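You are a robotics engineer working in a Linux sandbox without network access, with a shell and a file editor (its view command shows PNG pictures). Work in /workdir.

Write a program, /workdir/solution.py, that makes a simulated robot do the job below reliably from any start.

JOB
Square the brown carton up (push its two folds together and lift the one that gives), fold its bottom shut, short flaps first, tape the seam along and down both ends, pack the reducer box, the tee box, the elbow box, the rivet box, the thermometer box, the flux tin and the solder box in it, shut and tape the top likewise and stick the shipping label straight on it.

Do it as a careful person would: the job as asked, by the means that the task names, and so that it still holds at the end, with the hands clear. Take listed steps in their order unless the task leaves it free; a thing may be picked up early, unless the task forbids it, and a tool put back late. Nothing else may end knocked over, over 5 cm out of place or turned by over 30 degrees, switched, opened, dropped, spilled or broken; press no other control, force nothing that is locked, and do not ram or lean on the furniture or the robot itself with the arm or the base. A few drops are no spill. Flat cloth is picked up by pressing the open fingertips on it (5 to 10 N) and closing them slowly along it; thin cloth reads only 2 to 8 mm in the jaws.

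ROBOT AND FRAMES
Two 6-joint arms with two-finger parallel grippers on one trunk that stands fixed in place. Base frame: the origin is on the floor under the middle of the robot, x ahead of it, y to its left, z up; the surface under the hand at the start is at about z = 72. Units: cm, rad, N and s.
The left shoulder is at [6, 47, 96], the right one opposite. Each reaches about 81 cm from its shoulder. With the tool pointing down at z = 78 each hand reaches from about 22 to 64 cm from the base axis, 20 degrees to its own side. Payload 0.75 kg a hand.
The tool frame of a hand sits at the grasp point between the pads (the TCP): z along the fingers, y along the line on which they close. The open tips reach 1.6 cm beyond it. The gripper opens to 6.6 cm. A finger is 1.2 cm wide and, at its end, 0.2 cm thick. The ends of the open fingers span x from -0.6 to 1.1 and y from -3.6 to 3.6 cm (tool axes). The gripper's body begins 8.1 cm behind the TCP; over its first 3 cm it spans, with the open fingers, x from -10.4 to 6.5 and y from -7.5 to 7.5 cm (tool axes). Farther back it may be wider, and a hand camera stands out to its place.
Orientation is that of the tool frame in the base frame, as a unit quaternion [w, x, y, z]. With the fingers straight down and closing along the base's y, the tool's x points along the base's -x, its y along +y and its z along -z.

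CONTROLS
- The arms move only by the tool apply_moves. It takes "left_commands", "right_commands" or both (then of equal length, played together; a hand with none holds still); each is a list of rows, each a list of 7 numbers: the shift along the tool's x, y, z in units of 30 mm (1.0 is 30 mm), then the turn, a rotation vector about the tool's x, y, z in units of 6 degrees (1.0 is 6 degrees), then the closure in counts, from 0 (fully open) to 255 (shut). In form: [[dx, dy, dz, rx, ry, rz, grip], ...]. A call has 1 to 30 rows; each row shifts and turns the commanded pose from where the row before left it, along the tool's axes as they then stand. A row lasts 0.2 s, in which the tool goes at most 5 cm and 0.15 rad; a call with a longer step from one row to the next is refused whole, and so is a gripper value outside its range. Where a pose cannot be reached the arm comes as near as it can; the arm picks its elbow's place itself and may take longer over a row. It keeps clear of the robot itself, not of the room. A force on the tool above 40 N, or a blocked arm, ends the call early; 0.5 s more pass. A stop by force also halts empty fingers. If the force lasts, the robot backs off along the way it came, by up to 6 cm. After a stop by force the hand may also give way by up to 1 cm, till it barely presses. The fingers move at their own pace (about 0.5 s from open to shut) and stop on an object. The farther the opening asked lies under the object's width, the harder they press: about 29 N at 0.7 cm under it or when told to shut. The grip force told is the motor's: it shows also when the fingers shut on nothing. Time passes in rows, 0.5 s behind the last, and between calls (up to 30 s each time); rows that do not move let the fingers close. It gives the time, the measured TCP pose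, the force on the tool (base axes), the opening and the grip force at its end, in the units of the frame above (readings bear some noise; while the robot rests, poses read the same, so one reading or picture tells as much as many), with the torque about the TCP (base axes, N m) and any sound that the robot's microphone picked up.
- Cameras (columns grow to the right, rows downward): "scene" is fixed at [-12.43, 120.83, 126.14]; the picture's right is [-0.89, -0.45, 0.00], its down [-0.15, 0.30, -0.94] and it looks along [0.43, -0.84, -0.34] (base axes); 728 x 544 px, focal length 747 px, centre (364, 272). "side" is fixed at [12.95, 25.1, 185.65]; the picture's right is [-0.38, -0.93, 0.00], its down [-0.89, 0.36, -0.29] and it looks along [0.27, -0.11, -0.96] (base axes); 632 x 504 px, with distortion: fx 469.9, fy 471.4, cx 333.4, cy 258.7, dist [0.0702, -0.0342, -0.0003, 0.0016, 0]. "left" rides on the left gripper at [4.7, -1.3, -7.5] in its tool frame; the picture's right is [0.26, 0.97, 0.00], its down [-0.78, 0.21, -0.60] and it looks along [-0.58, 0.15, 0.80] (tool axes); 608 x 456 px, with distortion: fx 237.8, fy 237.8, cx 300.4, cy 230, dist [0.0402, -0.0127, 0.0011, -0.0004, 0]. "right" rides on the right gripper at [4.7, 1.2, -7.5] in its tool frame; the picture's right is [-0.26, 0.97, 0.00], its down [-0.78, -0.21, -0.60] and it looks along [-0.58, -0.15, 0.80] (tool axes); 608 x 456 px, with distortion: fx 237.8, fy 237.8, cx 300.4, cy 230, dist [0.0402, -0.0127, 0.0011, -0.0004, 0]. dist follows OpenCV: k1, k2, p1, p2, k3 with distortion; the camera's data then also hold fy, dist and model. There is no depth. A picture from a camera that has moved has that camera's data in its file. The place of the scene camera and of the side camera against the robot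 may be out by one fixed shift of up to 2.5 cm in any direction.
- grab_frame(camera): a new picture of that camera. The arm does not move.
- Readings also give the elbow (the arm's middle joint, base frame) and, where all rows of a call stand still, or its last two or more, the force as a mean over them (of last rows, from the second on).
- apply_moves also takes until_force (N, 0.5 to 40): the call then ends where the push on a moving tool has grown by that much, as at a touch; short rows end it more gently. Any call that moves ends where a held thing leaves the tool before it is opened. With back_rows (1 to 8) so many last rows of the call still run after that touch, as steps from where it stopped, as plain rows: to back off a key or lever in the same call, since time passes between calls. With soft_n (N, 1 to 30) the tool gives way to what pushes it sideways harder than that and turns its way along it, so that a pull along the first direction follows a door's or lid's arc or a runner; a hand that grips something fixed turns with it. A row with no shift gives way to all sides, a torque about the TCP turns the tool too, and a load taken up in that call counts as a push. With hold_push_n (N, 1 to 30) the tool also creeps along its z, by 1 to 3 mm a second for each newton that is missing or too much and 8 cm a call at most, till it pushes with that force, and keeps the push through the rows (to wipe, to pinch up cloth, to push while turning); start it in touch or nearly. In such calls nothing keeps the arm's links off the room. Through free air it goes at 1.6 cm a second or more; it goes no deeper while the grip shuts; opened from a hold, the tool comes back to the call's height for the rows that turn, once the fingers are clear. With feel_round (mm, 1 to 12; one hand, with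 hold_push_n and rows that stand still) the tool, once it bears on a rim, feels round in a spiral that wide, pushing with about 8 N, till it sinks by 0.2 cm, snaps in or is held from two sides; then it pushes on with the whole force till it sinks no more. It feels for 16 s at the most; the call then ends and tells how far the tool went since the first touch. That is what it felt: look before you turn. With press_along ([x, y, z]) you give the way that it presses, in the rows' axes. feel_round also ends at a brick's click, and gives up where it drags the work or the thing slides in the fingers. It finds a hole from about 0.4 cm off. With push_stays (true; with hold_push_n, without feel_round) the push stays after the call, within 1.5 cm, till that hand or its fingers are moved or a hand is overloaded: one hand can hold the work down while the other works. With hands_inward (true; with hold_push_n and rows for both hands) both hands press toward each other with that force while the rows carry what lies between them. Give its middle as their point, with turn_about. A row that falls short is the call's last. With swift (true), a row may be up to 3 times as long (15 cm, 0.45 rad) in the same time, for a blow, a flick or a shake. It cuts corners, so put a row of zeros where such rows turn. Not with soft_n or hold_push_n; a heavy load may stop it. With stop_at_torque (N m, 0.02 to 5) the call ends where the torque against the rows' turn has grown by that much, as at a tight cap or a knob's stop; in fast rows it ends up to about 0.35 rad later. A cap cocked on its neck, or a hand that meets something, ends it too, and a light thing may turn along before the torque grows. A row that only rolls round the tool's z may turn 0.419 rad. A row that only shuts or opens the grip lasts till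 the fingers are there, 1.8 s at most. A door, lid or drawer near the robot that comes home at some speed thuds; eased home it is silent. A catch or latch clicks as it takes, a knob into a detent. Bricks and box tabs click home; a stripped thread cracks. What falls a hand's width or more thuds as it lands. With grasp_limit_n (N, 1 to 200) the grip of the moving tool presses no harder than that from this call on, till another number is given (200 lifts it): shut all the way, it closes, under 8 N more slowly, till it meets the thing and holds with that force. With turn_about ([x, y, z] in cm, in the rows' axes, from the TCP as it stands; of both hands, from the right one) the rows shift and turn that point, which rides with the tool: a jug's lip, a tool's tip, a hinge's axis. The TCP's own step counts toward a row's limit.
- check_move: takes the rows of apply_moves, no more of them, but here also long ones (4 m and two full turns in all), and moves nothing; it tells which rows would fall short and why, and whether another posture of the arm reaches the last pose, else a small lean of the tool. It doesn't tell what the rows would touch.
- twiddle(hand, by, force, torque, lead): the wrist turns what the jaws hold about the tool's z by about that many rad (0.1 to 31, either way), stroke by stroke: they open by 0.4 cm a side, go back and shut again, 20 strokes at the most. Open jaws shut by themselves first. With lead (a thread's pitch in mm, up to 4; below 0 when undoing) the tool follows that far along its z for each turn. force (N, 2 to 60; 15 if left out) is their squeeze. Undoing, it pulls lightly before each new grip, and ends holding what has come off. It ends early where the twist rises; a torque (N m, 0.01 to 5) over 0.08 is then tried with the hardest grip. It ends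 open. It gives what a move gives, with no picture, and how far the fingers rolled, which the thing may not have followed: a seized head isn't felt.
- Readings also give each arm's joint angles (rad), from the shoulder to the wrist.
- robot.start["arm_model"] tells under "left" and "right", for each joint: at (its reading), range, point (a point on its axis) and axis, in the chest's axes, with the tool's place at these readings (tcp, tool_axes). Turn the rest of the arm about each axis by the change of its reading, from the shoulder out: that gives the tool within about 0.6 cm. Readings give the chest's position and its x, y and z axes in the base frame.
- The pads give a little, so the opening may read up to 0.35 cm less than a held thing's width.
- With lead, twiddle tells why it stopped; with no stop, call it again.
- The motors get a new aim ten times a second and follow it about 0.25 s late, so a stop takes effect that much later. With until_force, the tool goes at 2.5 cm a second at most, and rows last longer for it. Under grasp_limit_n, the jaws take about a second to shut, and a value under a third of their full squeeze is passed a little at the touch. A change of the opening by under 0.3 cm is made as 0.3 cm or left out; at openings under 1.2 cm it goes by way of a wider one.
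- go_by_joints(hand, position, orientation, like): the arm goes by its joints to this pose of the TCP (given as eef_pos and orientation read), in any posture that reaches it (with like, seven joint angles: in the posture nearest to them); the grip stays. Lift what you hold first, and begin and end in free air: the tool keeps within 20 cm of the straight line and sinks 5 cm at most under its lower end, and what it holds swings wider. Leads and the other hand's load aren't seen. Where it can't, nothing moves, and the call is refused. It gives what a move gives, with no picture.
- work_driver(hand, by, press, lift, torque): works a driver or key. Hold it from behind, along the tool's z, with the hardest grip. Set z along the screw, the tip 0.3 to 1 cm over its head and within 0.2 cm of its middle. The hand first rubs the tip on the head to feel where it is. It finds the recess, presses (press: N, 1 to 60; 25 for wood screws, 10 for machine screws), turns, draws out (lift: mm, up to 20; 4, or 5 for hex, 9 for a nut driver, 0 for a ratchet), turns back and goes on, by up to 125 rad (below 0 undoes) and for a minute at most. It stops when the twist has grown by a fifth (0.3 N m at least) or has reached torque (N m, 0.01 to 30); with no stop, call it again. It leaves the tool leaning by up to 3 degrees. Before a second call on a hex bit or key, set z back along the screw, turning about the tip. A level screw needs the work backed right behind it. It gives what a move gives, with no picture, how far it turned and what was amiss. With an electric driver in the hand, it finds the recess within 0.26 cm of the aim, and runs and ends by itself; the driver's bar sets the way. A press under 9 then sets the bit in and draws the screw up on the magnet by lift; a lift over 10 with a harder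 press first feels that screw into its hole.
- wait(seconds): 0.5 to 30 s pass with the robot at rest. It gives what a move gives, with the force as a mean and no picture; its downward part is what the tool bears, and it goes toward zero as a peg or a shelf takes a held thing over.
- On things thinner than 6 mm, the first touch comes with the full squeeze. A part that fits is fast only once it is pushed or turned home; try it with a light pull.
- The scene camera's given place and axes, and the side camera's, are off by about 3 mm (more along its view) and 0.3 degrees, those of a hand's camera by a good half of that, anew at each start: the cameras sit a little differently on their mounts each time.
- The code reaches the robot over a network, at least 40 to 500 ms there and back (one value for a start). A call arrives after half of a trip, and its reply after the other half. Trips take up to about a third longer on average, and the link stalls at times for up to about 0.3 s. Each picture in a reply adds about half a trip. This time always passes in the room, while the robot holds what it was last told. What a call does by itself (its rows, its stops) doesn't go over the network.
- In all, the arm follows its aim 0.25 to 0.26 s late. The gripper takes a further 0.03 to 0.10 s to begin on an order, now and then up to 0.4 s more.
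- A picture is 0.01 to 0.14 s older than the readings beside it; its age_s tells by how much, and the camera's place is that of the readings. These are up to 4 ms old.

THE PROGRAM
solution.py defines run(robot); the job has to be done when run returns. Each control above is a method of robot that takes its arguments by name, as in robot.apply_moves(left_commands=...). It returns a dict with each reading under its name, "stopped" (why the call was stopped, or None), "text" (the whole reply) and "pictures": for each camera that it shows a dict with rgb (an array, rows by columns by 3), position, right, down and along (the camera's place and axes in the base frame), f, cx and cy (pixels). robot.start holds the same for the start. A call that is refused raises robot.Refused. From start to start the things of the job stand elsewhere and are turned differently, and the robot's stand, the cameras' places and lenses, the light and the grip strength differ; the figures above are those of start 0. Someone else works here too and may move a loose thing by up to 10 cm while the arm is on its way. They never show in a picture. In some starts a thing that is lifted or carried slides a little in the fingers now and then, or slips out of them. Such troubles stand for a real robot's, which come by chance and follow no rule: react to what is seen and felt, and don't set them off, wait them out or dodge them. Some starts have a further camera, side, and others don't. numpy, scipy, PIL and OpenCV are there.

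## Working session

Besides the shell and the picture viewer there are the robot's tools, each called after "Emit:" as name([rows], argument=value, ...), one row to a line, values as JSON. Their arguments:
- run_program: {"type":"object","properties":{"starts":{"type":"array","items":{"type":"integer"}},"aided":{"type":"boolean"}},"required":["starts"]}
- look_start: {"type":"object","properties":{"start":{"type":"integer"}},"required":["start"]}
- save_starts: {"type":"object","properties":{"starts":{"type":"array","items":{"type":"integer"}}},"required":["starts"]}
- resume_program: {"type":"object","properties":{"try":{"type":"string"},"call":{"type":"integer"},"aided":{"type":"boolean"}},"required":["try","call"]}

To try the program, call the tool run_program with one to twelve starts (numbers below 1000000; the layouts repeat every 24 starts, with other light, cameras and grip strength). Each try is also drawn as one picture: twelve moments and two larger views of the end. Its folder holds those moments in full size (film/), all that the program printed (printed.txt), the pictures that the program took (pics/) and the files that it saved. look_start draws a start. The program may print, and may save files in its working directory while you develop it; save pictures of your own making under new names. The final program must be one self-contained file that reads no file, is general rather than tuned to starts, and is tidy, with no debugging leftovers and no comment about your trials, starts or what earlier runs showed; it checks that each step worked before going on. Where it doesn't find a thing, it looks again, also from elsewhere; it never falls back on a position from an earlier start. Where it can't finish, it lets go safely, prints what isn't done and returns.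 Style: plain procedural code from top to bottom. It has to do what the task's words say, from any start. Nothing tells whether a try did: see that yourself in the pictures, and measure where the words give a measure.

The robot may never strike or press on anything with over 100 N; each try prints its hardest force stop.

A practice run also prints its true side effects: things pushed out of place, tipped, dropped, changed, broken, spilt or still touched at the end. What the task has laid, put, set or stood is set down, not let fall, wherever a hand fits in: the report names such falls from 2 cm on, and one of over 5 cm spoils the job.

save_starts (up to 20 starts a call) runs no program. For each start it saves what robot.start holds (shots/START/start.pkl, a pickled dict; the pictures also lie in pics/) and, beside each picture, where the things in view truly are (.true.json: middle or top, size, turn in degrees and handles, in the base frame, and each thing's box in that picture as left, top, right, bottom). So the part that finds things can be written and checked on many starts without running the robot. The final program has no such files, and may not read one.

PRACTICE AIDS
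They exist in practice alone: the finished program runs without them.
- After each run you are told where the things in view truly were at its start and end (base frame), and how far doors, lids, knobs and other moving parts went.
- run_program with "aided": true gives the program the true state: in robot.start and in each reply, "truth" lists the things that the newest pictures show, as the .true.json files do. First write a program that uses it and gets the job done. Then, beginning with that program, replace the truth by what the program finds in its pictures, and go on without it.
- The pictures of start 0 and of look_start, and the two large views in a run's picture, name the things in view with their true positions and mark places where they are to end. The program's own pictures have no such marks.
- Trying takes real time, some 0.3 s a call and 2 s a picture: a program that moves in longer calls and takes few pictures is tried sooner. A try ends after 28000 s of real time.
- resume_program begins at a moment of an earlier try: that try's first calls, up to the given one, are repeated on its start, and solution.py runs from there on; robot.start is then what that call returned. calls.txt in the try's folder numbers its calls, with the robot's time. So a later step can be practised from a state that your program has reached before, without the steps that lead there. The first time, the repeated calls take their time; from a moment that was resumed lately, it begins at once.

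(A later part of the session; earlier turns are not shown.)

View /tmp/m.png

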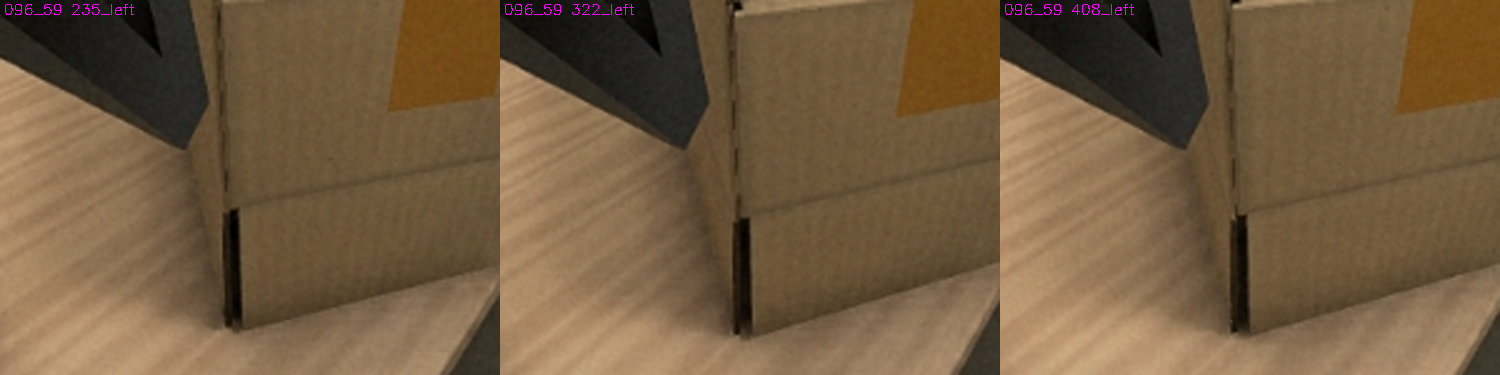

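```bash
cd /workdir/dev; cp -r src src_096; cat src/80_tape.py
```

```text
# ---------------------------------------------------------------- taping

GRIP_AT, GRIP_AXES, GUN_MIDDLE, GUN_WEIGHT = vec(-4.8, -1.8, -0.4), np.diag([1.0, -1, -1]), vec(3.1, -0.5, 0), 4.6
WALL = HALF_LENGTH + CARD + 1.15  # how far from the carton's middle the roller is on an end wall
GUN_LOAD = [np.sort([GRIP_AXES @ (corner - GRIP_AT) for corner in part], 0) for part in GUN_PARTS]
HANDLE_HULL = (grid([-14.95, -2.15], [-2.45, -1.15], [-1.4, 1.4])[:, None]
               + [0.45 * unit(v) for v in grid(*[(-1, 0, 1)] * 3) if v.any()]).reshape(-1, 3)


def gun_in_hand(seat):
    """The gun's place and axes in the tool's, as it has pivoted, twisted and slid two ways in the fingers."""
    R = turn(Y, seat[0]) @ turn(Z, seat[1]) @ GRIP_AXES
    return Aim(vec(seat[2], 0, seat[3]) - R @ GRIP_AT, R)


def holding_gun(origin, axes, weight=4, force=NO_FORCE):
    """The right hand's aim that brings the gun to a pose, with a force at its roller."""
    gun = gun_in_hand(S.seat)
    R = axes @ gun.R.T
    p = origin - R @ gun.p
    torque = np.cross(origin + axes @ ROLLER - p, force) + np.cross(origin + axes @ GUN_MIDDLE - p, weight * Z)
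    return Aim(p, R, 0, np.r_[force + weight * Z, torque / 100])


def rolled_over(pose, swing, share, up=0):
    """The gun on its way from its side onto its roller, which stays on the board so that the gun can't droop."""
    late = max(0, share - 0.12) / 0.88
    axes = turn(Z, pose[2] + swing * late) @ turn(Y, 40 * late) @ turn(X, 90 * share)
    corner = axes @ (ROLLER - 2.9 * Z)
    origin = placed(ROLLER + 3 * min(1, late / 0.35) * Y, pose) - corner + (BOARD + 1.15 * norm(axes[2, :2]) + up) * Z
    aim = holding_gun(origin, axes, 4 if up else 2.5)
    return aim._replace(push=aim.push * (1, 1, 1, 0, 0, 0))


def at_roller(x, z, pitch, forward=0, upward=0, y=0):
    """The gun's roller at a place along the seam, with its handle raised by the pitch."""
    along = -X * cos(pitch) - Z * sin(pitch)
    axes = np.column_stack([along, np.cross(Y, along), Y])
    return on_carton(holding_gun(vec(x, y, z) - axes @ ROLLER, axes, force=vec(forward, 0, upward)))


def gun_point(point):
    """A point of the held gun, in the axes of the carton."""
    hand, gun = measured("right"), gun_in_hand(S.seat)
    return in_carton(hand.p + hand.R @ (gun.p + gun.R @ point))


def feel_twist():
    """Tells how far the gun's handle has twisted in the fingers from how far it has forced them apart."""
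    S.seat[1] = S.last_wall * np.interp(opening_of("right") - S.snug, (0.01, 0.04, 0.19, 0.55, 1.0), (0, 3, 9, 20, 30))


def see_grip():
    """Finds from the outline of its red handle how the gun sits in the fingers."""
    view, hand = look("right"), measured("right")
    red = np.clip((-0.04 - view.green) / 0.1, 0, 1) * (view.light > 3) - 0.5

    def handle(seat):
        gun = gun_in_hand(seat)
        return silhouette(view, hand.p + (gun.p + HANDLE_HULL @ gun.R.T) @ hand.R.T)

    seat = climb(lambda seat: (handle(seat) * red).sum() - 20 * norm(seat / vec(20, 5, 1, 1)) ** 2, np.zeros(4), vec(-6, 4, 0.6, 0.6))
    check(np.average(red, weights=handle(seat)) > 0.25, "the tape gun is not in the hand")
    S.seat = seat * vec(0.6, 0, 1.4, 0)  # the outline overstates the pivot and understates the slide
    feel_twist()
    compare_grip(seat)  #D


def across_seam(view, image, places, reach):
    """The image along lines across the seam, in steps of 1 mm; each place is an x and a z in the carton's axes."""
    top = on_carton(Aim(0 * Z, np.eye(3)))
    points = np.array([vec(x, 0, z) + np.outer(span(reach, 0.1), Y) for x, z in places])
    return np.nan_to_num(sample(image, project(view, top.p + points @ top.R.T)))


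def see_roller_on_seam():
    """Sights along the seam with the left hand's camera, and corrects the roller's place across it."""
    view, roller = look("left"), gun_point(ROLLER)
    light = np.median(across_seam(view, view.light, [(x, CARD) for x in np.arange(-6, 0, 0.4)], 2.4), 0)
    seam = span(2, 0.1)[np.argmax(np.minimum(light[:-8], light[8:]) - light[4:-4])]
    warmth = np.percentile(across_seam(view, view.warmth, [(roller[0] + 1, roller[2] + dz) for dz in span(1, 0.2)], 9), 65, 0)
    contrast = np.convolve(warmth, np.r_[[-0.1] * 5, [0] * 3, [1 / 45] * 45, [0] * 3, [-0.1] * 5], "valid")
    off = span(6, 0.1)[contrast.argmax()] - seam
    note("   sight seam", round(seam, 1), "off", round(off, 1), "model", roller, "contrast", round(contrast.max(), 2))  #D
    check(contrast.max() > 0.3, "the tape gun's roller is not over the seam")
    S.seat[3] -= off - roller[1]
    return off


def take_gun():
    """Takes the tape gun by its handle and stands it up."""
    def way(pose, swing):
        grasp = rolled_over(pose, swing, 0)
        grasp = Aim(grasp.p, turn(heading(pose[2]), 11) @ grasp.R, 5.5)
        return ([backed(grasp, 10), backed(grasp, 4), grasp] + [rolled_over(pose, swing, share) for share in np.linspace(0.15, 0.85, 7)]
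                + [rolled_over(pose, swing, 1, up) for up in (3, 10)] + [at_roller(-21, 3, 85)])

    def merit(pose, swing):
        aims = way(pose, swing) + seam
        blocks = blocks_of(["label feeder"]) + carton_blocks(S.carton, S.flaps)
        free = room(hand_points("right", 2.2, GUN_LOAD), aims[3:-4], blocks).min()
        return min(ease("right", aims), 0.15) + 0.1 * min(free, 2) - 0.001 * abs(swing + 30)

    S.seat, S.last_wall = np.zeros(4), -1
    seam = [at_roller(-WALL, -4.5, 120), at_roller(10, 1.3, 85), at_roller(WALL, -4.5, 15)]
    if S.failures:
        seen = find_gun(overview(), (S.things["tape board"] + S.carton) / 2, 40)
        check(seen is not None, "the tape gun is not to be seen")
        S.things["tape gun"] = seen
    for _ in range(3):
        pose = S.things["tape gun"]
        swing = max(range(-50, 11, 10), key=lambda swing: merit(pose, swing))
        note("   swing", swing, round(merit(pose, swing), 2))  #D
        travel("right", *way(pose, swing), *seam)
        seen = find_gun(overview() + [look("right")], pose, 14)
        check(seen is not None, "the tape gun is not to be seen")
        S.things["tape gun"] = seen
        compare_gun(seen)  #D
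        if norm((seen - pose) * vec(1, 1, 0.2)) < 1.5:
            break
    aims = way(seen, swing)
    move(free=True, right=aims[1])
    move(step=1.5, right=aims[2])
    settle("right")
    set_fingers("right", 0)
    check(1.7 < opening_of("right") < 2.6, "the fingers have missed the tape gun's handle")
    S.snug = opening_of("right")
    S.arm["right"].load, S.arm["right"].put_back = GUN_LOAD, partial(put_gun_back, S.things.pop("tape gun"), swing)
    move(step=2, spin=0.1, right=aims[3:-1])
    move(step=3, spin=0.1, right=aims[-1])
    S.snug = min(S.snug, opening_of("right"))


def put_gun_back(pose, swing):
    """Takes the gun round the carton's near side and lays it down where it was."""
    x, y, z = gun_point(ROLLER)
    if abs(y) < 12 and z < 2:
        aside = shifted(aimed("right"), 2.5 * np.sign(x) * (z < 0) * heading(S.carton[2]))
        move(step=1.5, right=[aside, shifted(aside, (3 - z) * Z)])
    if abs(y) < 12:
        move(step=3, spin=0.1, right=[at_roller(x, 3, 85, y=14), at_roller(min(x, -12), 3, 85, y=14)])
    see_grip()
    move(step=3, spin=0.1, right=[rolled_over(pose, swing, 1, 12), rolled_over(pose, swing, 0.85, 3)])
    S.seat[1] = 0  # the handle twists back once the roller rests on the board
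    move(step=2, spin=0.1, right=[rolled_over(pose, swing, share) for share in np.linspace(0.85, 0.13, 7)])
    check(measured("right").p[2] < GUN_LIES + 3, "the tape gun does not come down on its board")
    move(rest=3, right=Aim(*aimed("right")[:2], 4.5))
    S.arm["right"].load, S.arm["right"].put_back, S.things["tape gun"] = [], None, pose
    move(right=backed(aimed("right"), 12))


def on_both_flaps(height, force=0):
    return on_carton(tips_at(vec(7.5, 0, height), leaning(180, 25), OPEN, -force * Z))


def beside_seam(height, force=0):
    return on_carton(corner_at(vec(-3, -5.8, height), leaning(120, 30), 3, -force * Z))


def roll(loose, *way, step=0.5, rest=0, y=0):
    """Takes the roller along a way; `loose` marks the axes in which nothing holds it, so that its error is corrected."""
    dx, dy, dz = S.lead
    move(step=step, rest=rest, right=[at_roller(x + dx, z + dz, *more, y=y + dy) for x, z, *more in way])
    S.lead = S.lead + 0.8 * np.clip(vec(way[-1][0], y, way[-1][1]) - gun_point(ROLLER), -1.5, 1.5) * loose
    feel_twist()
    note("   roller", vec(*way[-1]), gun_point(ROLLER), "lead", S.lead, "twist", round(S.seat[1], 1), "wall", round(wall_force(), 1))  #D
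    return gun_point(ROLLER)


def wall_force():
    """The force along the seam on the roller, from the wrist's torque that the gun's weight does not account for."""
    grip, torque = gun_point(GRIP_AT), 100 * measured("right").R[:, 2] @ S.reply["right_wrist_torque"]
    return (torque - GUN_WEIGHT * (grip - gun_point(GUN_MIDDLE))[0]) / (grip - gun_point(ROLLER))[2]


def roll_on_wall(side, heights, pitches):
    """Rolls the tape onto the far (-1) or near (1) end wall with a steady force. Returns where the wall was felt."""
    aside = 0.2 - 0.7 * side  # the wall's push swings the roller sideways by as much
    roll(X + Y + Z, (side * (WALL + 2), heights[0], pitches[0]), step=1.5, y=aside)
    S.last_wall, push, felt, twist = side, 3 - side, [], 0
    S.heard.clear()
    for z, pitch in zip(heights, pitches):
        for _ in range(10):
            place = roll(Y + Z, (side * WALL, z, pitch, -side * push), rest=1, y=aside)
            lacking = 5.2 - side * wall_force()
            push += np.clip(lacking, -2, 2.5)
            check(side * place[0] > WALL - 3 and abs(S.seat[1]) < 28, "the roller finds no hold on the end wall")
            felt += [place[0]] * int(lacking < 2.5)
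            yielded, twist = S.seat[1] - twist, S.seat[1]
            S.seat[1] += 0.6 * yielded * (abs(twist) < 14)  # the handle goes on twisting till it lies against the fingers
            if lacking < 0.6 and abs(place[2] - z) < 0.6:
                break
        probe()  #D
    check(felt and "rip" in S.heard, "the tape does not take on the end wall")
    return np.mean(felt)


def roll_on_top(x):
    place = roll(X + Y, (x, 1.35, 85, 0.5, -12), step=0.75)
    check(place[0] > x - 2.5 and abs(S.seat[1]) < 8, "the roller has caught on the carton")


def start_tape():
    """Starts the tape on the far end wall and sets the roller down on the seam. Returns how far the carton was off along it."""
    S.lead = np.zeros(3)
    roll(X + Y + Z, (-WALL - 2.5, 2.5, 105), step=2)
    see_grip()
    see_roller_on_seam()
    off = np.clip(roll_on_wall(-1, np.linspace(-4.3, -1.3, 4), [114] * 4) + WALL, -1.5, 1.5)
    landing = max(off, -0.1) - 10.2  # well inside the edge, whether the wall is where it was seen or where it was felt
    S.seat[1] = 0
    roll(Y, (off - WALL - 0.7, -1.3, 112))
    roll(Y, (off - WALL - 0.5, 2, 105), (landing, 2.5, 85), step=1.2)
    see_grip()
    for _ in range(4):
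        place = roll(X + Y + Z, (landing, 2.5, 85))
        if abs(see_roller_on_seam()) < 0.6 and abs(place[0] - landing) < 0.6:
            break
    S.heard.clear()
    roll(Y, (landing, 1.35, 85, 0, -12), rest=1)
    return off


def finish_tape():
    """Takes the tape down the near end wall, with the handle as low as the robot's body allows, and cuts it."""
    heights = np.linspace(-1, -4.3, 4)
    pitches = np.interp(on_carton(Aim(0 * Z, np.eye(3))).p[2] + heights, (77.5, 81.5), (39, 24))
    roll(Y, (gun_point(ROLLER)[0], 3, 80), (WALL + 1, 3, pitches[0]), (WALL + 2, 2, pitches[0]), step=1.2)
    roll_on_wall(1, heights, pitches)
    S.heard.clear()
    for pitch in (46, 53, 58):
        if "snap" not in S.heard:
            roll(Y + Z, (WALL, -4.5, pitch, -2), y=-0.5)
    roll(Y, (WALL + 3, -4.5, 55), (WALL + 3, 3.5, 55), (WALL + 3, 3.5, 85), step=1.5)


def run_tape():
    """Holds the long flaps shut with the left hand and runs the gun along the seam."""
    travel("left", on_both_flaps(8), on_both_flaps(0), beside_seam(3))
    confirm_carton()
    move(free=True, left=on_both_flaps(7))
    move(step=1, left=[on_both_flaps(5.3), on_both_flaps(3, 8), on_both_flaps(0.7, 16), on_both_flaps(0.6, 20)])
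    check(tips_of("left")[2] < 1.5, "the long flaps do not close")
    see_carton(90, 90, 90, 90)
    off = start_tape()
    roll_on_top(-6.7)
    roll_on_top(-2.7)
    check("rip" in S.heard and "snap" not in S.heard, "the tape does not run off the roll")
    move(step=1.5, left=[on_both_flaps(0.6), on_both_flaps(5), on_carton(tips_at(vec(9, -11, 5), leaning(150, 25)))])
    for x in (3, 8, min(off, 0.5) + 10.3):
        roll_on_top(x)
    probe()  #D
    move(step=2.5, free=True, left=beside_seam(4))
    move(step=1, left=[beside_seam(0.2), beside_seam(0.2, 15)])
    finish_tape()
    move(left=[beside_seam(0.2), beside_seam(5), shifted(beside_seam(5), vec(0, 22, 8))])


def seam_is_taped():
    """Whether each hand's camera sees tape on its half of the seam and down its end wall."""
    travel("right", on_carton(Aim(vec(-22, 7, 2), leaning(-35, 20), OPEN)))
    travel("left", on_carton(Aim(vec(22, -7, 4), leaning(145, 20), OPEN)))
    see_carton(88, 88, (42, 90), (42, 90))
    contrasts = []
    for hand in HANDS:
        places = [(x, CARD) for x in (0, 3.5, 7, 10.5)] + [(HALF_LENGTH + CARD, z) for z in (-1.2, -2.4, -3.6)]
        view = look(hand)
        warmth = across_seam(view, view.warmth, np.multiply(places, (-MIRROR[hand], 1)), 6.5)
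        contrasts += list(np.median(warmth[:, 52:79], 1) - np.percentile(np.c_[warmth[:, :22], warmth[:, -22:]], 75, 1))
    note("   TAPE", np.round(100 * np.array(contrasts)).reshape(2, -1))  #D
    if np.max(np.reshape(contrasts, (2, -1))[:, :4]) > 0.3:
        S.flaps = [90] * 4
    return min(contrasts) > 0.2


def tape_seam():
    if not (S.failures and seam_is_taped()):
        take_gun()
        run_tape()
        S.arm["right"].put_back()
        check(seam_is_taped(), "the tape does not lie all along the seam and down both ends")
```

```bash
cd /workdir/dev; cat ed.py; cat src/95_run.py
```

```text
def edit(f,*pairs):
    f=f if '/' in f else '/workdir/dev/src/'+[n for n in __import__('os').listdir('/workdir/dev/src') if n.startswith(f)][0]
    s=open(f).read()
    for a,b in zip(pairs[::2],pairs[1::2]):
        if isinstance(a,tuple):
            i=s.index(a[0]); j=s.index(a[1],i+1) if a[1] else len(s); s=s[:i]+b+s[j:]
        else:
            assert s.count(a)==1,(s.count(a),a)
            s=s.replace(a,b,1)
    open(f,'w').write(s)

# ---------------------------------------------------------------- the job

TRIES = 5


def closing(end):
    return [(f"fold the short {end} flaps and the far one", fold_first_flaps), (f"fold the near {end} flap", fold_near_flap),
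            (f"tape the {end} seam", tape_seam)]


STEPS = [("look over the table", survey), ("square the carton up", square_and_lock), ("stand it on its top", stand_up),
         *closing("bottom"), ("turn the carton over", turn_over), ("spread the top flaps", spread_long_flaps),
         *[(f"pack the {name}", partial(pack, name)) for name in ITEMS],
         *closing("top"), ("stick the label on", stick_label)]


def begin(robot):
    S.robot, S.reply, S.heard = robot, robot.start, []
    S.overview = "side" if "side" in robot.start["pictures"] else "scene"
    S.errors = {"left": np.zeros(12), "right": np.zeros(12), S.overview: np.zeros(6)}
    S.wood, S.board, S.things, S.stance, S.back, S.background = {}, {}, {}, None, 59.0, 0
    S.sizes = {name: item[1:] for name, item in ITEMS.items()} | {name: (*size, 0) for name, size in FLAT_THINGS.items()}
    S.arm = {hand: SimpleNamespace(opening=OPEN, load=[], put_back=None) for hand in HANDS}
    for hand in HANDS:
        adopt(hand)


def stand_back(hand):
    """Puts back what a hand still holds, lets go and takes the hand out of the way."""
    arm = S.arm[hand]
    for _ in range(3):
        with suppress(Trouble, S.robot.Refused):
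            if arm.put_back:
                move(rest=3, **{hand: shifted(aimed(hand), 0 * Z)})
                if opening_of(hand) > 1:
                    arm.put_back()
                arm.load, arm.put_back = [], None
            loose = Aim(*aimed(hand)[:2], max(arm.opening, 2.5))
            move(rest=2, **{hand: loose})
            if loose.p[2] < 100:
                move(step=2, **{hand: shifted(backed(loose, 7), 3 * Z)})
            park(hand)
            return


def carry_out(words, step):
    """Tries a step a few times, each time from what is then seen. Tells whether it was done."""
    for S.failures in range(TRIES):
        S.unsure = S.failures > 0
        try:
            step()
            return True
        except (Trouble, S.robot.Refused) as trouble:
            print(f"Trying to {words}: {trouble}")
            note("TROUBLE", words, trouble, S.reply["text"][:300] if S.reply["stopped"] else ""); peek("side", "scene")  #D
        for hand in reversed(HANDS):
            stand_back(hand)
        if any(arm.put_back for arm in S.arm.values()):
            break
    return False


def run(robot):
    robot = Spy(robot)  #D
    begin(robot)
    for number, (words, step) in enumerate(STEPS):
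        if not checkpoint(number, words): continue  #D
        if not carry_out(words, step):
            print("Not done:", "; ".join(words for words, _ in STEPS[number:]))
            return
    checkpoint(len(STEPS), "end")  #D
    print("The carton is packed, taped and labelled.")
```

```bash
cd /workdir/dev; cat env.py; cat /tmp/t.py; grep -n "sight seam\|roller \|TAPE\|TROUBLE\|==" ../runs/096_start80/log.txt | head -150
```

```text
# offline environment: all source parts + helpers
import glob,pickle,time,sys
for _f in sorted(glob.glob('/workdir/dev/src/*.py')): exec(compile(open(_f).read(),_f,'exec'))
np.set_printoptions(precision=2,suppress=True,linewidth=170)
def note(*a): print(*a)
def noerr(): S.errors={c:np.zeros(12 if c in HANDS else 6) for c in('left','right','side','scene')}
def mont(ims,cols,w=None,path='/tmp/m.png'):
    w=w or ims[0].shape[1]; h=int(w*ims[0].shape[0]/ims[0].shape[1])
    W=np.zeros((h*((len(ims)+cols-1)//cols),w*cols,3),np.uint8)
    for i,im in enumerate(ims):
        if im.ndim==2: im=np.dstack([im]*3)
        W[(i//cols)*h:(i//cols+1)*h,(i%cols)*w:(i%cols+1)*w]=cv2.resize(im,(w,h),interpolation=cv2.INTER_AREA if w<im.shape[1] else cv2.INTER_CUBIC)
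    cv2.imwrite(path,W[...,::-1])
def dots(view,P,col=(255,0,255),im=None,s=1):
    if im is None: im=cv2.resize(view.picture['rgb'],None,fx=s,fy=s,interpolation=cv2.INTER_CUBIC)
    for u in (project(view,np.asarray(P))+0.5)*s-0.5: cv2.circle(im,tuple(np.int32(u*16)),14,col,-1,cv2.LINE_AA,4)
    return im
def survey_views(s):
    L=pickle.load(open(f'/workdir/runs/064_start{s}/survey.pkl','rb')); T={}; V=[]
    r0=pickle.load(open(f'/workdir/shots/{s}/start.pkl','rb'))
    for c,p,r in L:
        T.update({t['name']:t for t in r['truth']}); rep={}
        if c in HANDS:
            Rc,tc=view_from(c,r0['pictures'][c],r0).told; R=np.column_stack([p['right'],p['down'],p['along']])@Rc.T
            rep={c+'_joint angles':np.insert(postures(c,p['position']-R@tc,R)[0],2,0)}
        V.append(view_from(c,p,rep))
    return V,T
import json
def loadpic(f):
    c=json.load(open(f[:-3]+'json')); c['rgb']=cv2.imread(f)[...,::-1].copy(); return c
def cropat(v,im,P,w=120,h=100,s=1):
    u=(project(v,np.asarray(P,float))*s).astype(int); im=cv2.copyMakeBorder(im,h*s,h*s,w*s,w*s,0); u=np.clip(u,0,np.array(im.shape[1::-1])-[2*w*s,2*h*s]); return im[u[1]:u[1]+2*h*s,u[0]:u[0]+2*w*s].copy()
def carton_dots(v,stance,pose,angles,s=2):
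    F=carton_faces(stance,angles); eye=(v.t-vec(*pose[:2],0))@turn(Z,pose[2]); return dots(v,edges_at(in_sight(rims(F),F,eye),pose)[0],s=s)
def load_view(f,state=True):
    """f: .../v/NNN_cam.pkl ; sets S from the file"""
    K=pickle.load(open(f,'rb'))
    if state:
        vars(S).update(K['S']); S.stance=S.stance and Stance(*S.stance)
    cam=f[:-4].split('_')[-1]; K['pic']['rgb']=cv2.imread(f[:-3]+'png')[...,::-1].copy()
    return view_from(cam,K['pic'],K['S']['reply']),K['T'],K['who']
def load_survey(d):
    """state after the survey, with the newer fields; returns its views and the truth"""
    K=pickle.load(open(glob.glob(d+'/ck/01_*')[0],'rb')); vars(S).update(K['S']); S.stance=None
    fs=[f for f in sorted(glob.glob(d+'/v/*.pkl')) if pickle.load(open(f,'rb'))['who'].startswith('survey')]
    V=[load_view(f,False)[0] for f in fs]; th=[S.things[k] for k in FLAT_THINGS]; S.board={}
    for c in {v.camera for v in V}: S.board[c]=table_colours([v for v in V if v.camera==c],th)[1]
    S.sizes={**{k:v[1:] for k,v in ITEMS.items()},**{k:v+(0,) for k,v in FLAT_THINGS.items()}}
    return V,K['T']
def background_of(B):
    v=B[-1]; return fine_slopes(v)*(1-silhouette(v,placed(CORNERS*vec(22,15,1)+(TABLE+1)*Z,S.things['carton'])))
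S.background=0
import glob,re,numpy as np
for f in sorted(glob.glob('runs/07[89]_*/log.txt')+glob.glob('runs/08*/log.txt')+glob.glob('runs/09*/log.txt')):
    top=None; W=[]; slide=None
    for l in open(f):
        m=re.match(r'\s*roller \[(.*?)\] \[(.*?)\] lead \[(.*?)\] twist (\S+) wall (\S+)',l)
        if m:
            a,p,ld=[np.array(m[i].split(),float) for i in (1,2,3)]; w=float(m[5])
            if len(a)==5 and a[0]>9: top=p; W=[]
            elif len(a)==4 and a[0]>13 and a[2]<45: W.append((p[2],w,p[0],ld[2],a[1]))
        if 'TAPE' in l and top is not None:
            c=re.findall(r'-?\d+',l); W=np.array(W); on=W[W[:,1]>3.2] if len(W) else W
            if len(on): print(f[5:-8].ljust(12),'top x %.1f'%top[0],'wall x %.1f'%on[:,2].mean(),'d %.1f'%(on[:,2].mean()-top[0]),'first z %.1f max z %.1f min %.1f'%(on[0,0],on[:,0].max(),on[:,0].min()),'n',len(W),'lead %.1f'%W[:,3].max(),'c',c[2:7],c[9:14])
            top=None
166:roller [-16 2.5 105 ] [-15.9 0.1 2.4] lead [-0 -0.1 0.1] twist -0.0 wall 0.1
168:sight seam 0.1 off -0.8 model [-16.2 -1.2 3.2] contrast 1.13
170:roller [-15.5 -4.3 114 ] [-15.6 0.9 -4.4] lead [0 -0 0.1] twist -0.0 wall -0.1
172:roller [-13.5 -4.3 114 4 ] [-13 1 -5.1] lead [0 -0.1 0.8] twist -0.0 wall -1.8
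174:roller [-13.5 -4.3 114 6.5] [-12.9 0.8 -4.8] lead [0 -0 1.2] twist -0.0 wall -3.1
176:roller [-13.5 -4.3 114 8.6] [-13.3 0.6 -4.9] lead [0 0.2 1.2] twist -3.0 wall -4.3
178:roller [-13.5 -4.3 114 9.5] [-13.4 0.8 -5 ] lead [0 0.2 1.3] twist -7.8 wall -5.7
180:roller [-13.5 -4.3 114 9 ] [-13.2 0.9 -4.7] lead [0 0.2 1.5] twist -11.7 wall -6.1
182:roller [-13.5 -3.3 114 8.1] [-13.4 0.9 -3.3] lead [0 0.2 1.6] twist -13.0 wall -6.4
184:roller [-13.5 -2.3 114 6.9] [-13.3 0.9 -2 ] lead [0 0.2 1.5] twist -13.0 wall -4.7
186:roller [-13.5 -1.3 114 7.3] [-13.3 0.9 -1.3] lead [0 0.1 1.4] twist -13.0 wall -4.7
188:roller [-14 -1.3 112 ] [-13.6 0.2 -0.2] lead [0 0 1.4] twist -0.0 wall 0.8
190:roller [-10 2.5 85 ] [-9.7 0.2 2.8] lead [0 -0.2 1.4] twist -0.0 wall 0.3
193:roller [-10 2.5 85 ] [-9.8 0 3.3] lead [-0.1 -0.2 0.8] twist -0.0 wall -0.0
194:sight seam 0.1 off -0.7 model [-9.8 0 3.3] contrast 1.19
196:roller [-10 2.5 85 ] [-9.9 0 2.2] lead [-0.2 -0.2 1 ] twist -0.0 wall -0.1
197:sight seam 0.1 off -0.1 model [-9.9 0 2.2] contrast 1.15
199:roller [-10 1.4 85 0 -12 ] [-10.2 0.2 1.6] lead [-0.2 -0.3 1 ] twist -0.0 wall 0.3
201:roller [-6.7 1.4 85 0.5 -12 ] [-7.8 0.1 1.6] lead [0.7 -0.4 1 ] twist -0.0 wall -0.8
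203:roller [-2.7 1.4 85 0.5 -12 ] [-2.7 -0.1 1.6] lead [0.7 -0.4 1 ] twist -0.0 wall -0.7
206:roller [3 1.4 85 0.5 -12 ] [3.3 -0 1.6] lead [0.5 -0.4 1 ] twist -0.0 wall -0.2
208:roller [8 1.4 85 0.5 -12 ] [8.1 -0 1.5] lead [0.4 -0.4 1 ] twist -0.0 wall -0.2
210:roller [10.5 1.4 85 0.5 -12 ] [10.6 -0 1.5] lead [0.3 -0.4 1 ] twist -0.0 wall -0.2
214:roller [15.5 2 24 ] [15.8 -0.4 2.8] lead [0.3 -0 1 ] twist -0.0 wall -1.0
216:roller [15.5 -1 24 ] [15.9 -0.6 -0.2] lead [-0 0 0.4] twist -0.0 wall 0.1
218:roller [13.5 -1 24 -2 ] [13.8 -0.4 -1.9] lead [-0 -0 1.1] twist 0.0 wall 2.1
220:roller [13.5 -1 24 -4.5] [13.4 -0.6 -1.5] lead [-0 0 1.5] twist 0.0 wall 3.0
222:roller [13.5 -1 24 -6.7] [13.8 -0.5 -2.1] lead [-0 0 1.8] twist 3.0 wall 4.2
224:roller [13.5 -1 24 -7.7] [13.8 -0.5 -2 ] lead [-0 0.1 1.9] twist 7.8 wall 5.0
226:roller [13.5 -1 24 -7.9] [13.9 -0.6 -2 ] lead [-0 0.1 2.2] twist 13.0 wall 7.1
228:roller [13.5 -1 24 -6 ] [13.7 -0.3 -0.8] lead [-0 -0.1 2.4] twist 14.2 wall 7.0
230:roller [13.5 -2.1 24 -4.3] [13.2 -0.7 0.5] lead [-0 0.1 1.2] twist 14.2 wall 1.6
232:roller [13.5 -2.1 24 -6.8] [13.4 -0.8 0.3] lead [-0 0.3 0 ] twist 14.2 wall -1.1
234:roller [13.5 -2.1 24 -9.3] [13 -0.4 0.3] lead [-0 0.3 -1 ] twist 10.5 wall -1.1
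236:roller [13.5 -2.1 24 -11.8] [12.1 -0.4 1.1] lead [-0 0.2 -1.6] twist 0.0 wall -3.0
238:roller [13.5 -2.1 24 -14.3] [14.4 -0.9 -3 ] lead [-0 0.5 -2.8] twist 6.2 wall -10.1
240:roller [13.5 -2.1 24 -16.8] [2.4 -0.1 -0.7] lead [-0 0.3 -2.2] twist 3.0 wall -14.9
241:TROUBLE tape the bottom seam the roller finds no hold on the end wall
260:TAPE [[61 69 68 66 98 96 46] [63 51 49 50 14 14 18]]
261:TROUBLE tape the bottom seam the tape gun is not to be seen
274:TAPE [[59 66 69 66 95 96 33] [64 52 47 49 22 21 21]]
499:roller [-16 2.5 105 ] [-15.7 0 2.3] lead [-0.3 -0 0.2] twist -0.0 wall 0.4
501:sight seam 0.3 off -1.6 model [-16 -0.9 3.5] contrast 1.06
503:roller [-15.5 -4.3 114 ] [-15.5 0.7 -4.2] lead [-0.2 0.1 0.1] twist -0.0 wall 0.9
505:roller [-13.5 -4.3 114 4 ] [-13.3 1.2 -5.4] lead [-0.2 -0.1 1 ] twist -0.0 wall -2.6
507:roller [-13.5 -4.3 114 6.5] [-13 0.8 -4.8] lead [-0.2 -0 1.4] twist -0.0 wall -3.5
509:roller [-13.5 -4.3 114 8.2] [-13.4 0.9 -5.1] lead [-0.2 -0.1 1.7] twist -3.0 wall -4.4
511:roller [-13.5 -4.3 114 9.1] [-13.6 1 -5.1] lead [-0.2 -0.2 1.9] twist -7.8 wall -5.3
513:roller [-13.5 -4.3 114 9 ] [-13.6 0.8 -4.7] lead [-0.2 -0.1 2 ] twist -11.7 wall -6.4
515:roller [-13.5 -3.3 114 7.8] [-13.7 0.7 -3.4] lead [-0.2 0 2.1] twist -14.2 wall -6.6
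517:roller [-13.5 -2.3 114 6.4] [-13.8 1.1 -2.2] lead [-0.2 -0.1 2 ] twist -14.2 wall -5.6
519:roller [-13.5 -1.3 114 6 ] [-13.8 0.8 -0.9] lead [-0.2 -0.1 1.6] twist -14.2 wall -4.3
521:roller [-13.5 -1.3 114 7 ] [-13.7 0.7 -0.7] lead [-0.2 0.1 1.1] twist -14.2 wall -6.1
523:roller [-13.5 -1.3 114 6.1] [-13.8 0.8 -0.6] lead [-0.2 0.2 0.5] twist -14.2 wall -5.1
525:roller [-13.5 -1.3 114 6.2] [-13.7 1 -1.2] lead [-0.2 0.1 0.5] twist -14.2 wall -5.1
527:roller [-14.3 -1.3 112 ] [-14.2 0.1 -1 ] lead [-0.2 0.1 0.5] twist -0.0 wall 0.4
529:roller [-10.3 2.5 85 ] [-10.2 0.3 2.3] lead [-0.2 -0.2 0.5] twist -0.0 wall -0.0
532:roller [-10.3 2.5 85 ] [-10.3 -0 2.7] lead [-0.3 -0.1 0.3] twist -0.0 wall 0.4
533:sight seam 0.3 off -0.9 model [-10.3 -0 2.7] contrast 1.15
535:roller [-10.3 2.5 85 ] [-10.1 0 1.7] lead [-0.4 -0.1 1 ] twist -0.0 wall 0.4
536:sight seam 0.3 off 0.0 model [-10.1 0 1.7] contrast 0.93
538:roller [-10.3 1.4 85 0 -12 ] [-10.4 0.1 1.6] lead [-0.4 -0.2 1 ] twist -0.0 wall 0.3
540:roller [-6.7 1.4 85 0.5 -12 ] [-7.5 0.3 1.5] lead [0.2 -0.5 1 ] twist -0.0 wall -0.8
542:roller [-2.7 1.4 85 0.5 -12 ] [-2.8 -0 1.5] lead [0.3 -0.5 1 ] twist -0.0 wall -1.0
545:roller [3 1.4 85 0.5 -12 ] [3.4 0.1 1.5] lead [0 -0.5 1 ] twist -0.0 wall -0.2
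547:roller [8 1.4 85 0.5 -12 ] [8.1 -0.2 1.5] lead [-0 -0.3 1 ] twist -0.0 wall -0.2
549:roller [10.2 1.4 85 0.5 -12 ] [10.2 -0.1 1.5] lead [-0 -0.3 1 ] twist -0.0 wall -0.3
553:roller [15.5 2 24.8] [15.9 -0.3 2.6] lead [-0 -0 1] twist -0.0 wall -0.7
555:roller [15.5 -1 24.8] [16 -0.5 -0.3] lead [-0.4 -0 0.4] twist -0.0 wall -0.2
557:roller [13.5 -1 24.8 -2 ] [13.6 -0.3 -2 ] lead [-0.4 -0.2 1.2] twist 0.0 wall 2.0
559:roller [13.5 -1 24.8 -4.5] [13.4 -0.5 -1.6] lead [-0.4 -0.2 1.7] twist 0.0 wall 3.2
561:roller [13.5 -1 24.8 -6.5] [13.2 -0.5 -1.3] lead [-0.4 -0.2 1.9] twist 0.0 wall 4.7
563:roller [13.5 -2.1 29 -7 ] [13.5 -0.5 -2.4] lead [-0.4 -0.2 1.6] twist 3.0 wall 4.6
565:roller [13.5 -2.1 29 -7.6] [13.7 -0.5 -2.8] lead [-0.4 -0.2 1.6] twist 7.8 wall 5.2
567:roller [13.5 -2.1 29 -7.7] [13.9 -0.6 -2.8] lead [-0.4 -0.2 1.7] twist 13.0 wall 7.2
569:roller [13.5 -2.1 29 -5.7] [13.9 -0.4 -1.9] lead [-0.4 -0.2 1.9] twist 14.2 wall 8.1
571:roller [13.5 -3.2 33.1 -3.7] [13.8 -0.3 -2.9] lead [-0.4 -0.4 1.6] twist 14.2 wall 3.3
573:roller [13.5 -3.2 33.1 -5.6] [13.7 -0.8 -2.7] lead [-0.4 -0.2 1.2] twist 14.2 wall 4.3
575:roller [13.5 -3.2 33.1 -6.4] [13.7 -0.6 -3.1] lead [-0.4 -0.1 1.1] twist 14.2 wall 5.8
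577:roller [13.5 -4.3 37.2 -5.8] [13.7 -0.3 -4.5] lead [-0.4 -0.3 1.3] twist 14.2 wall 4.7
579:roller [13.5 -4.5 46 -2 ] [13.7 -0.3 -4.7] lead [-0.4 -0.4 1.4] twist 14.2 wall 2.3
581:roller [13.5 -4.5 53 -2 ] [14 -0.4 -4.5] lead [-0.4 -0.5 1.4] twist 14.2 wall 2.0
583:roller [16.5 3.5 85 ] [14.1 -0.2 3.7] lead [-0.4 -0.3 1.4] twist 7.8 wall 0.5
596:TAPE [[61 70 68 66 86 83 82] [79 74 60 57 55 55 56]]
```

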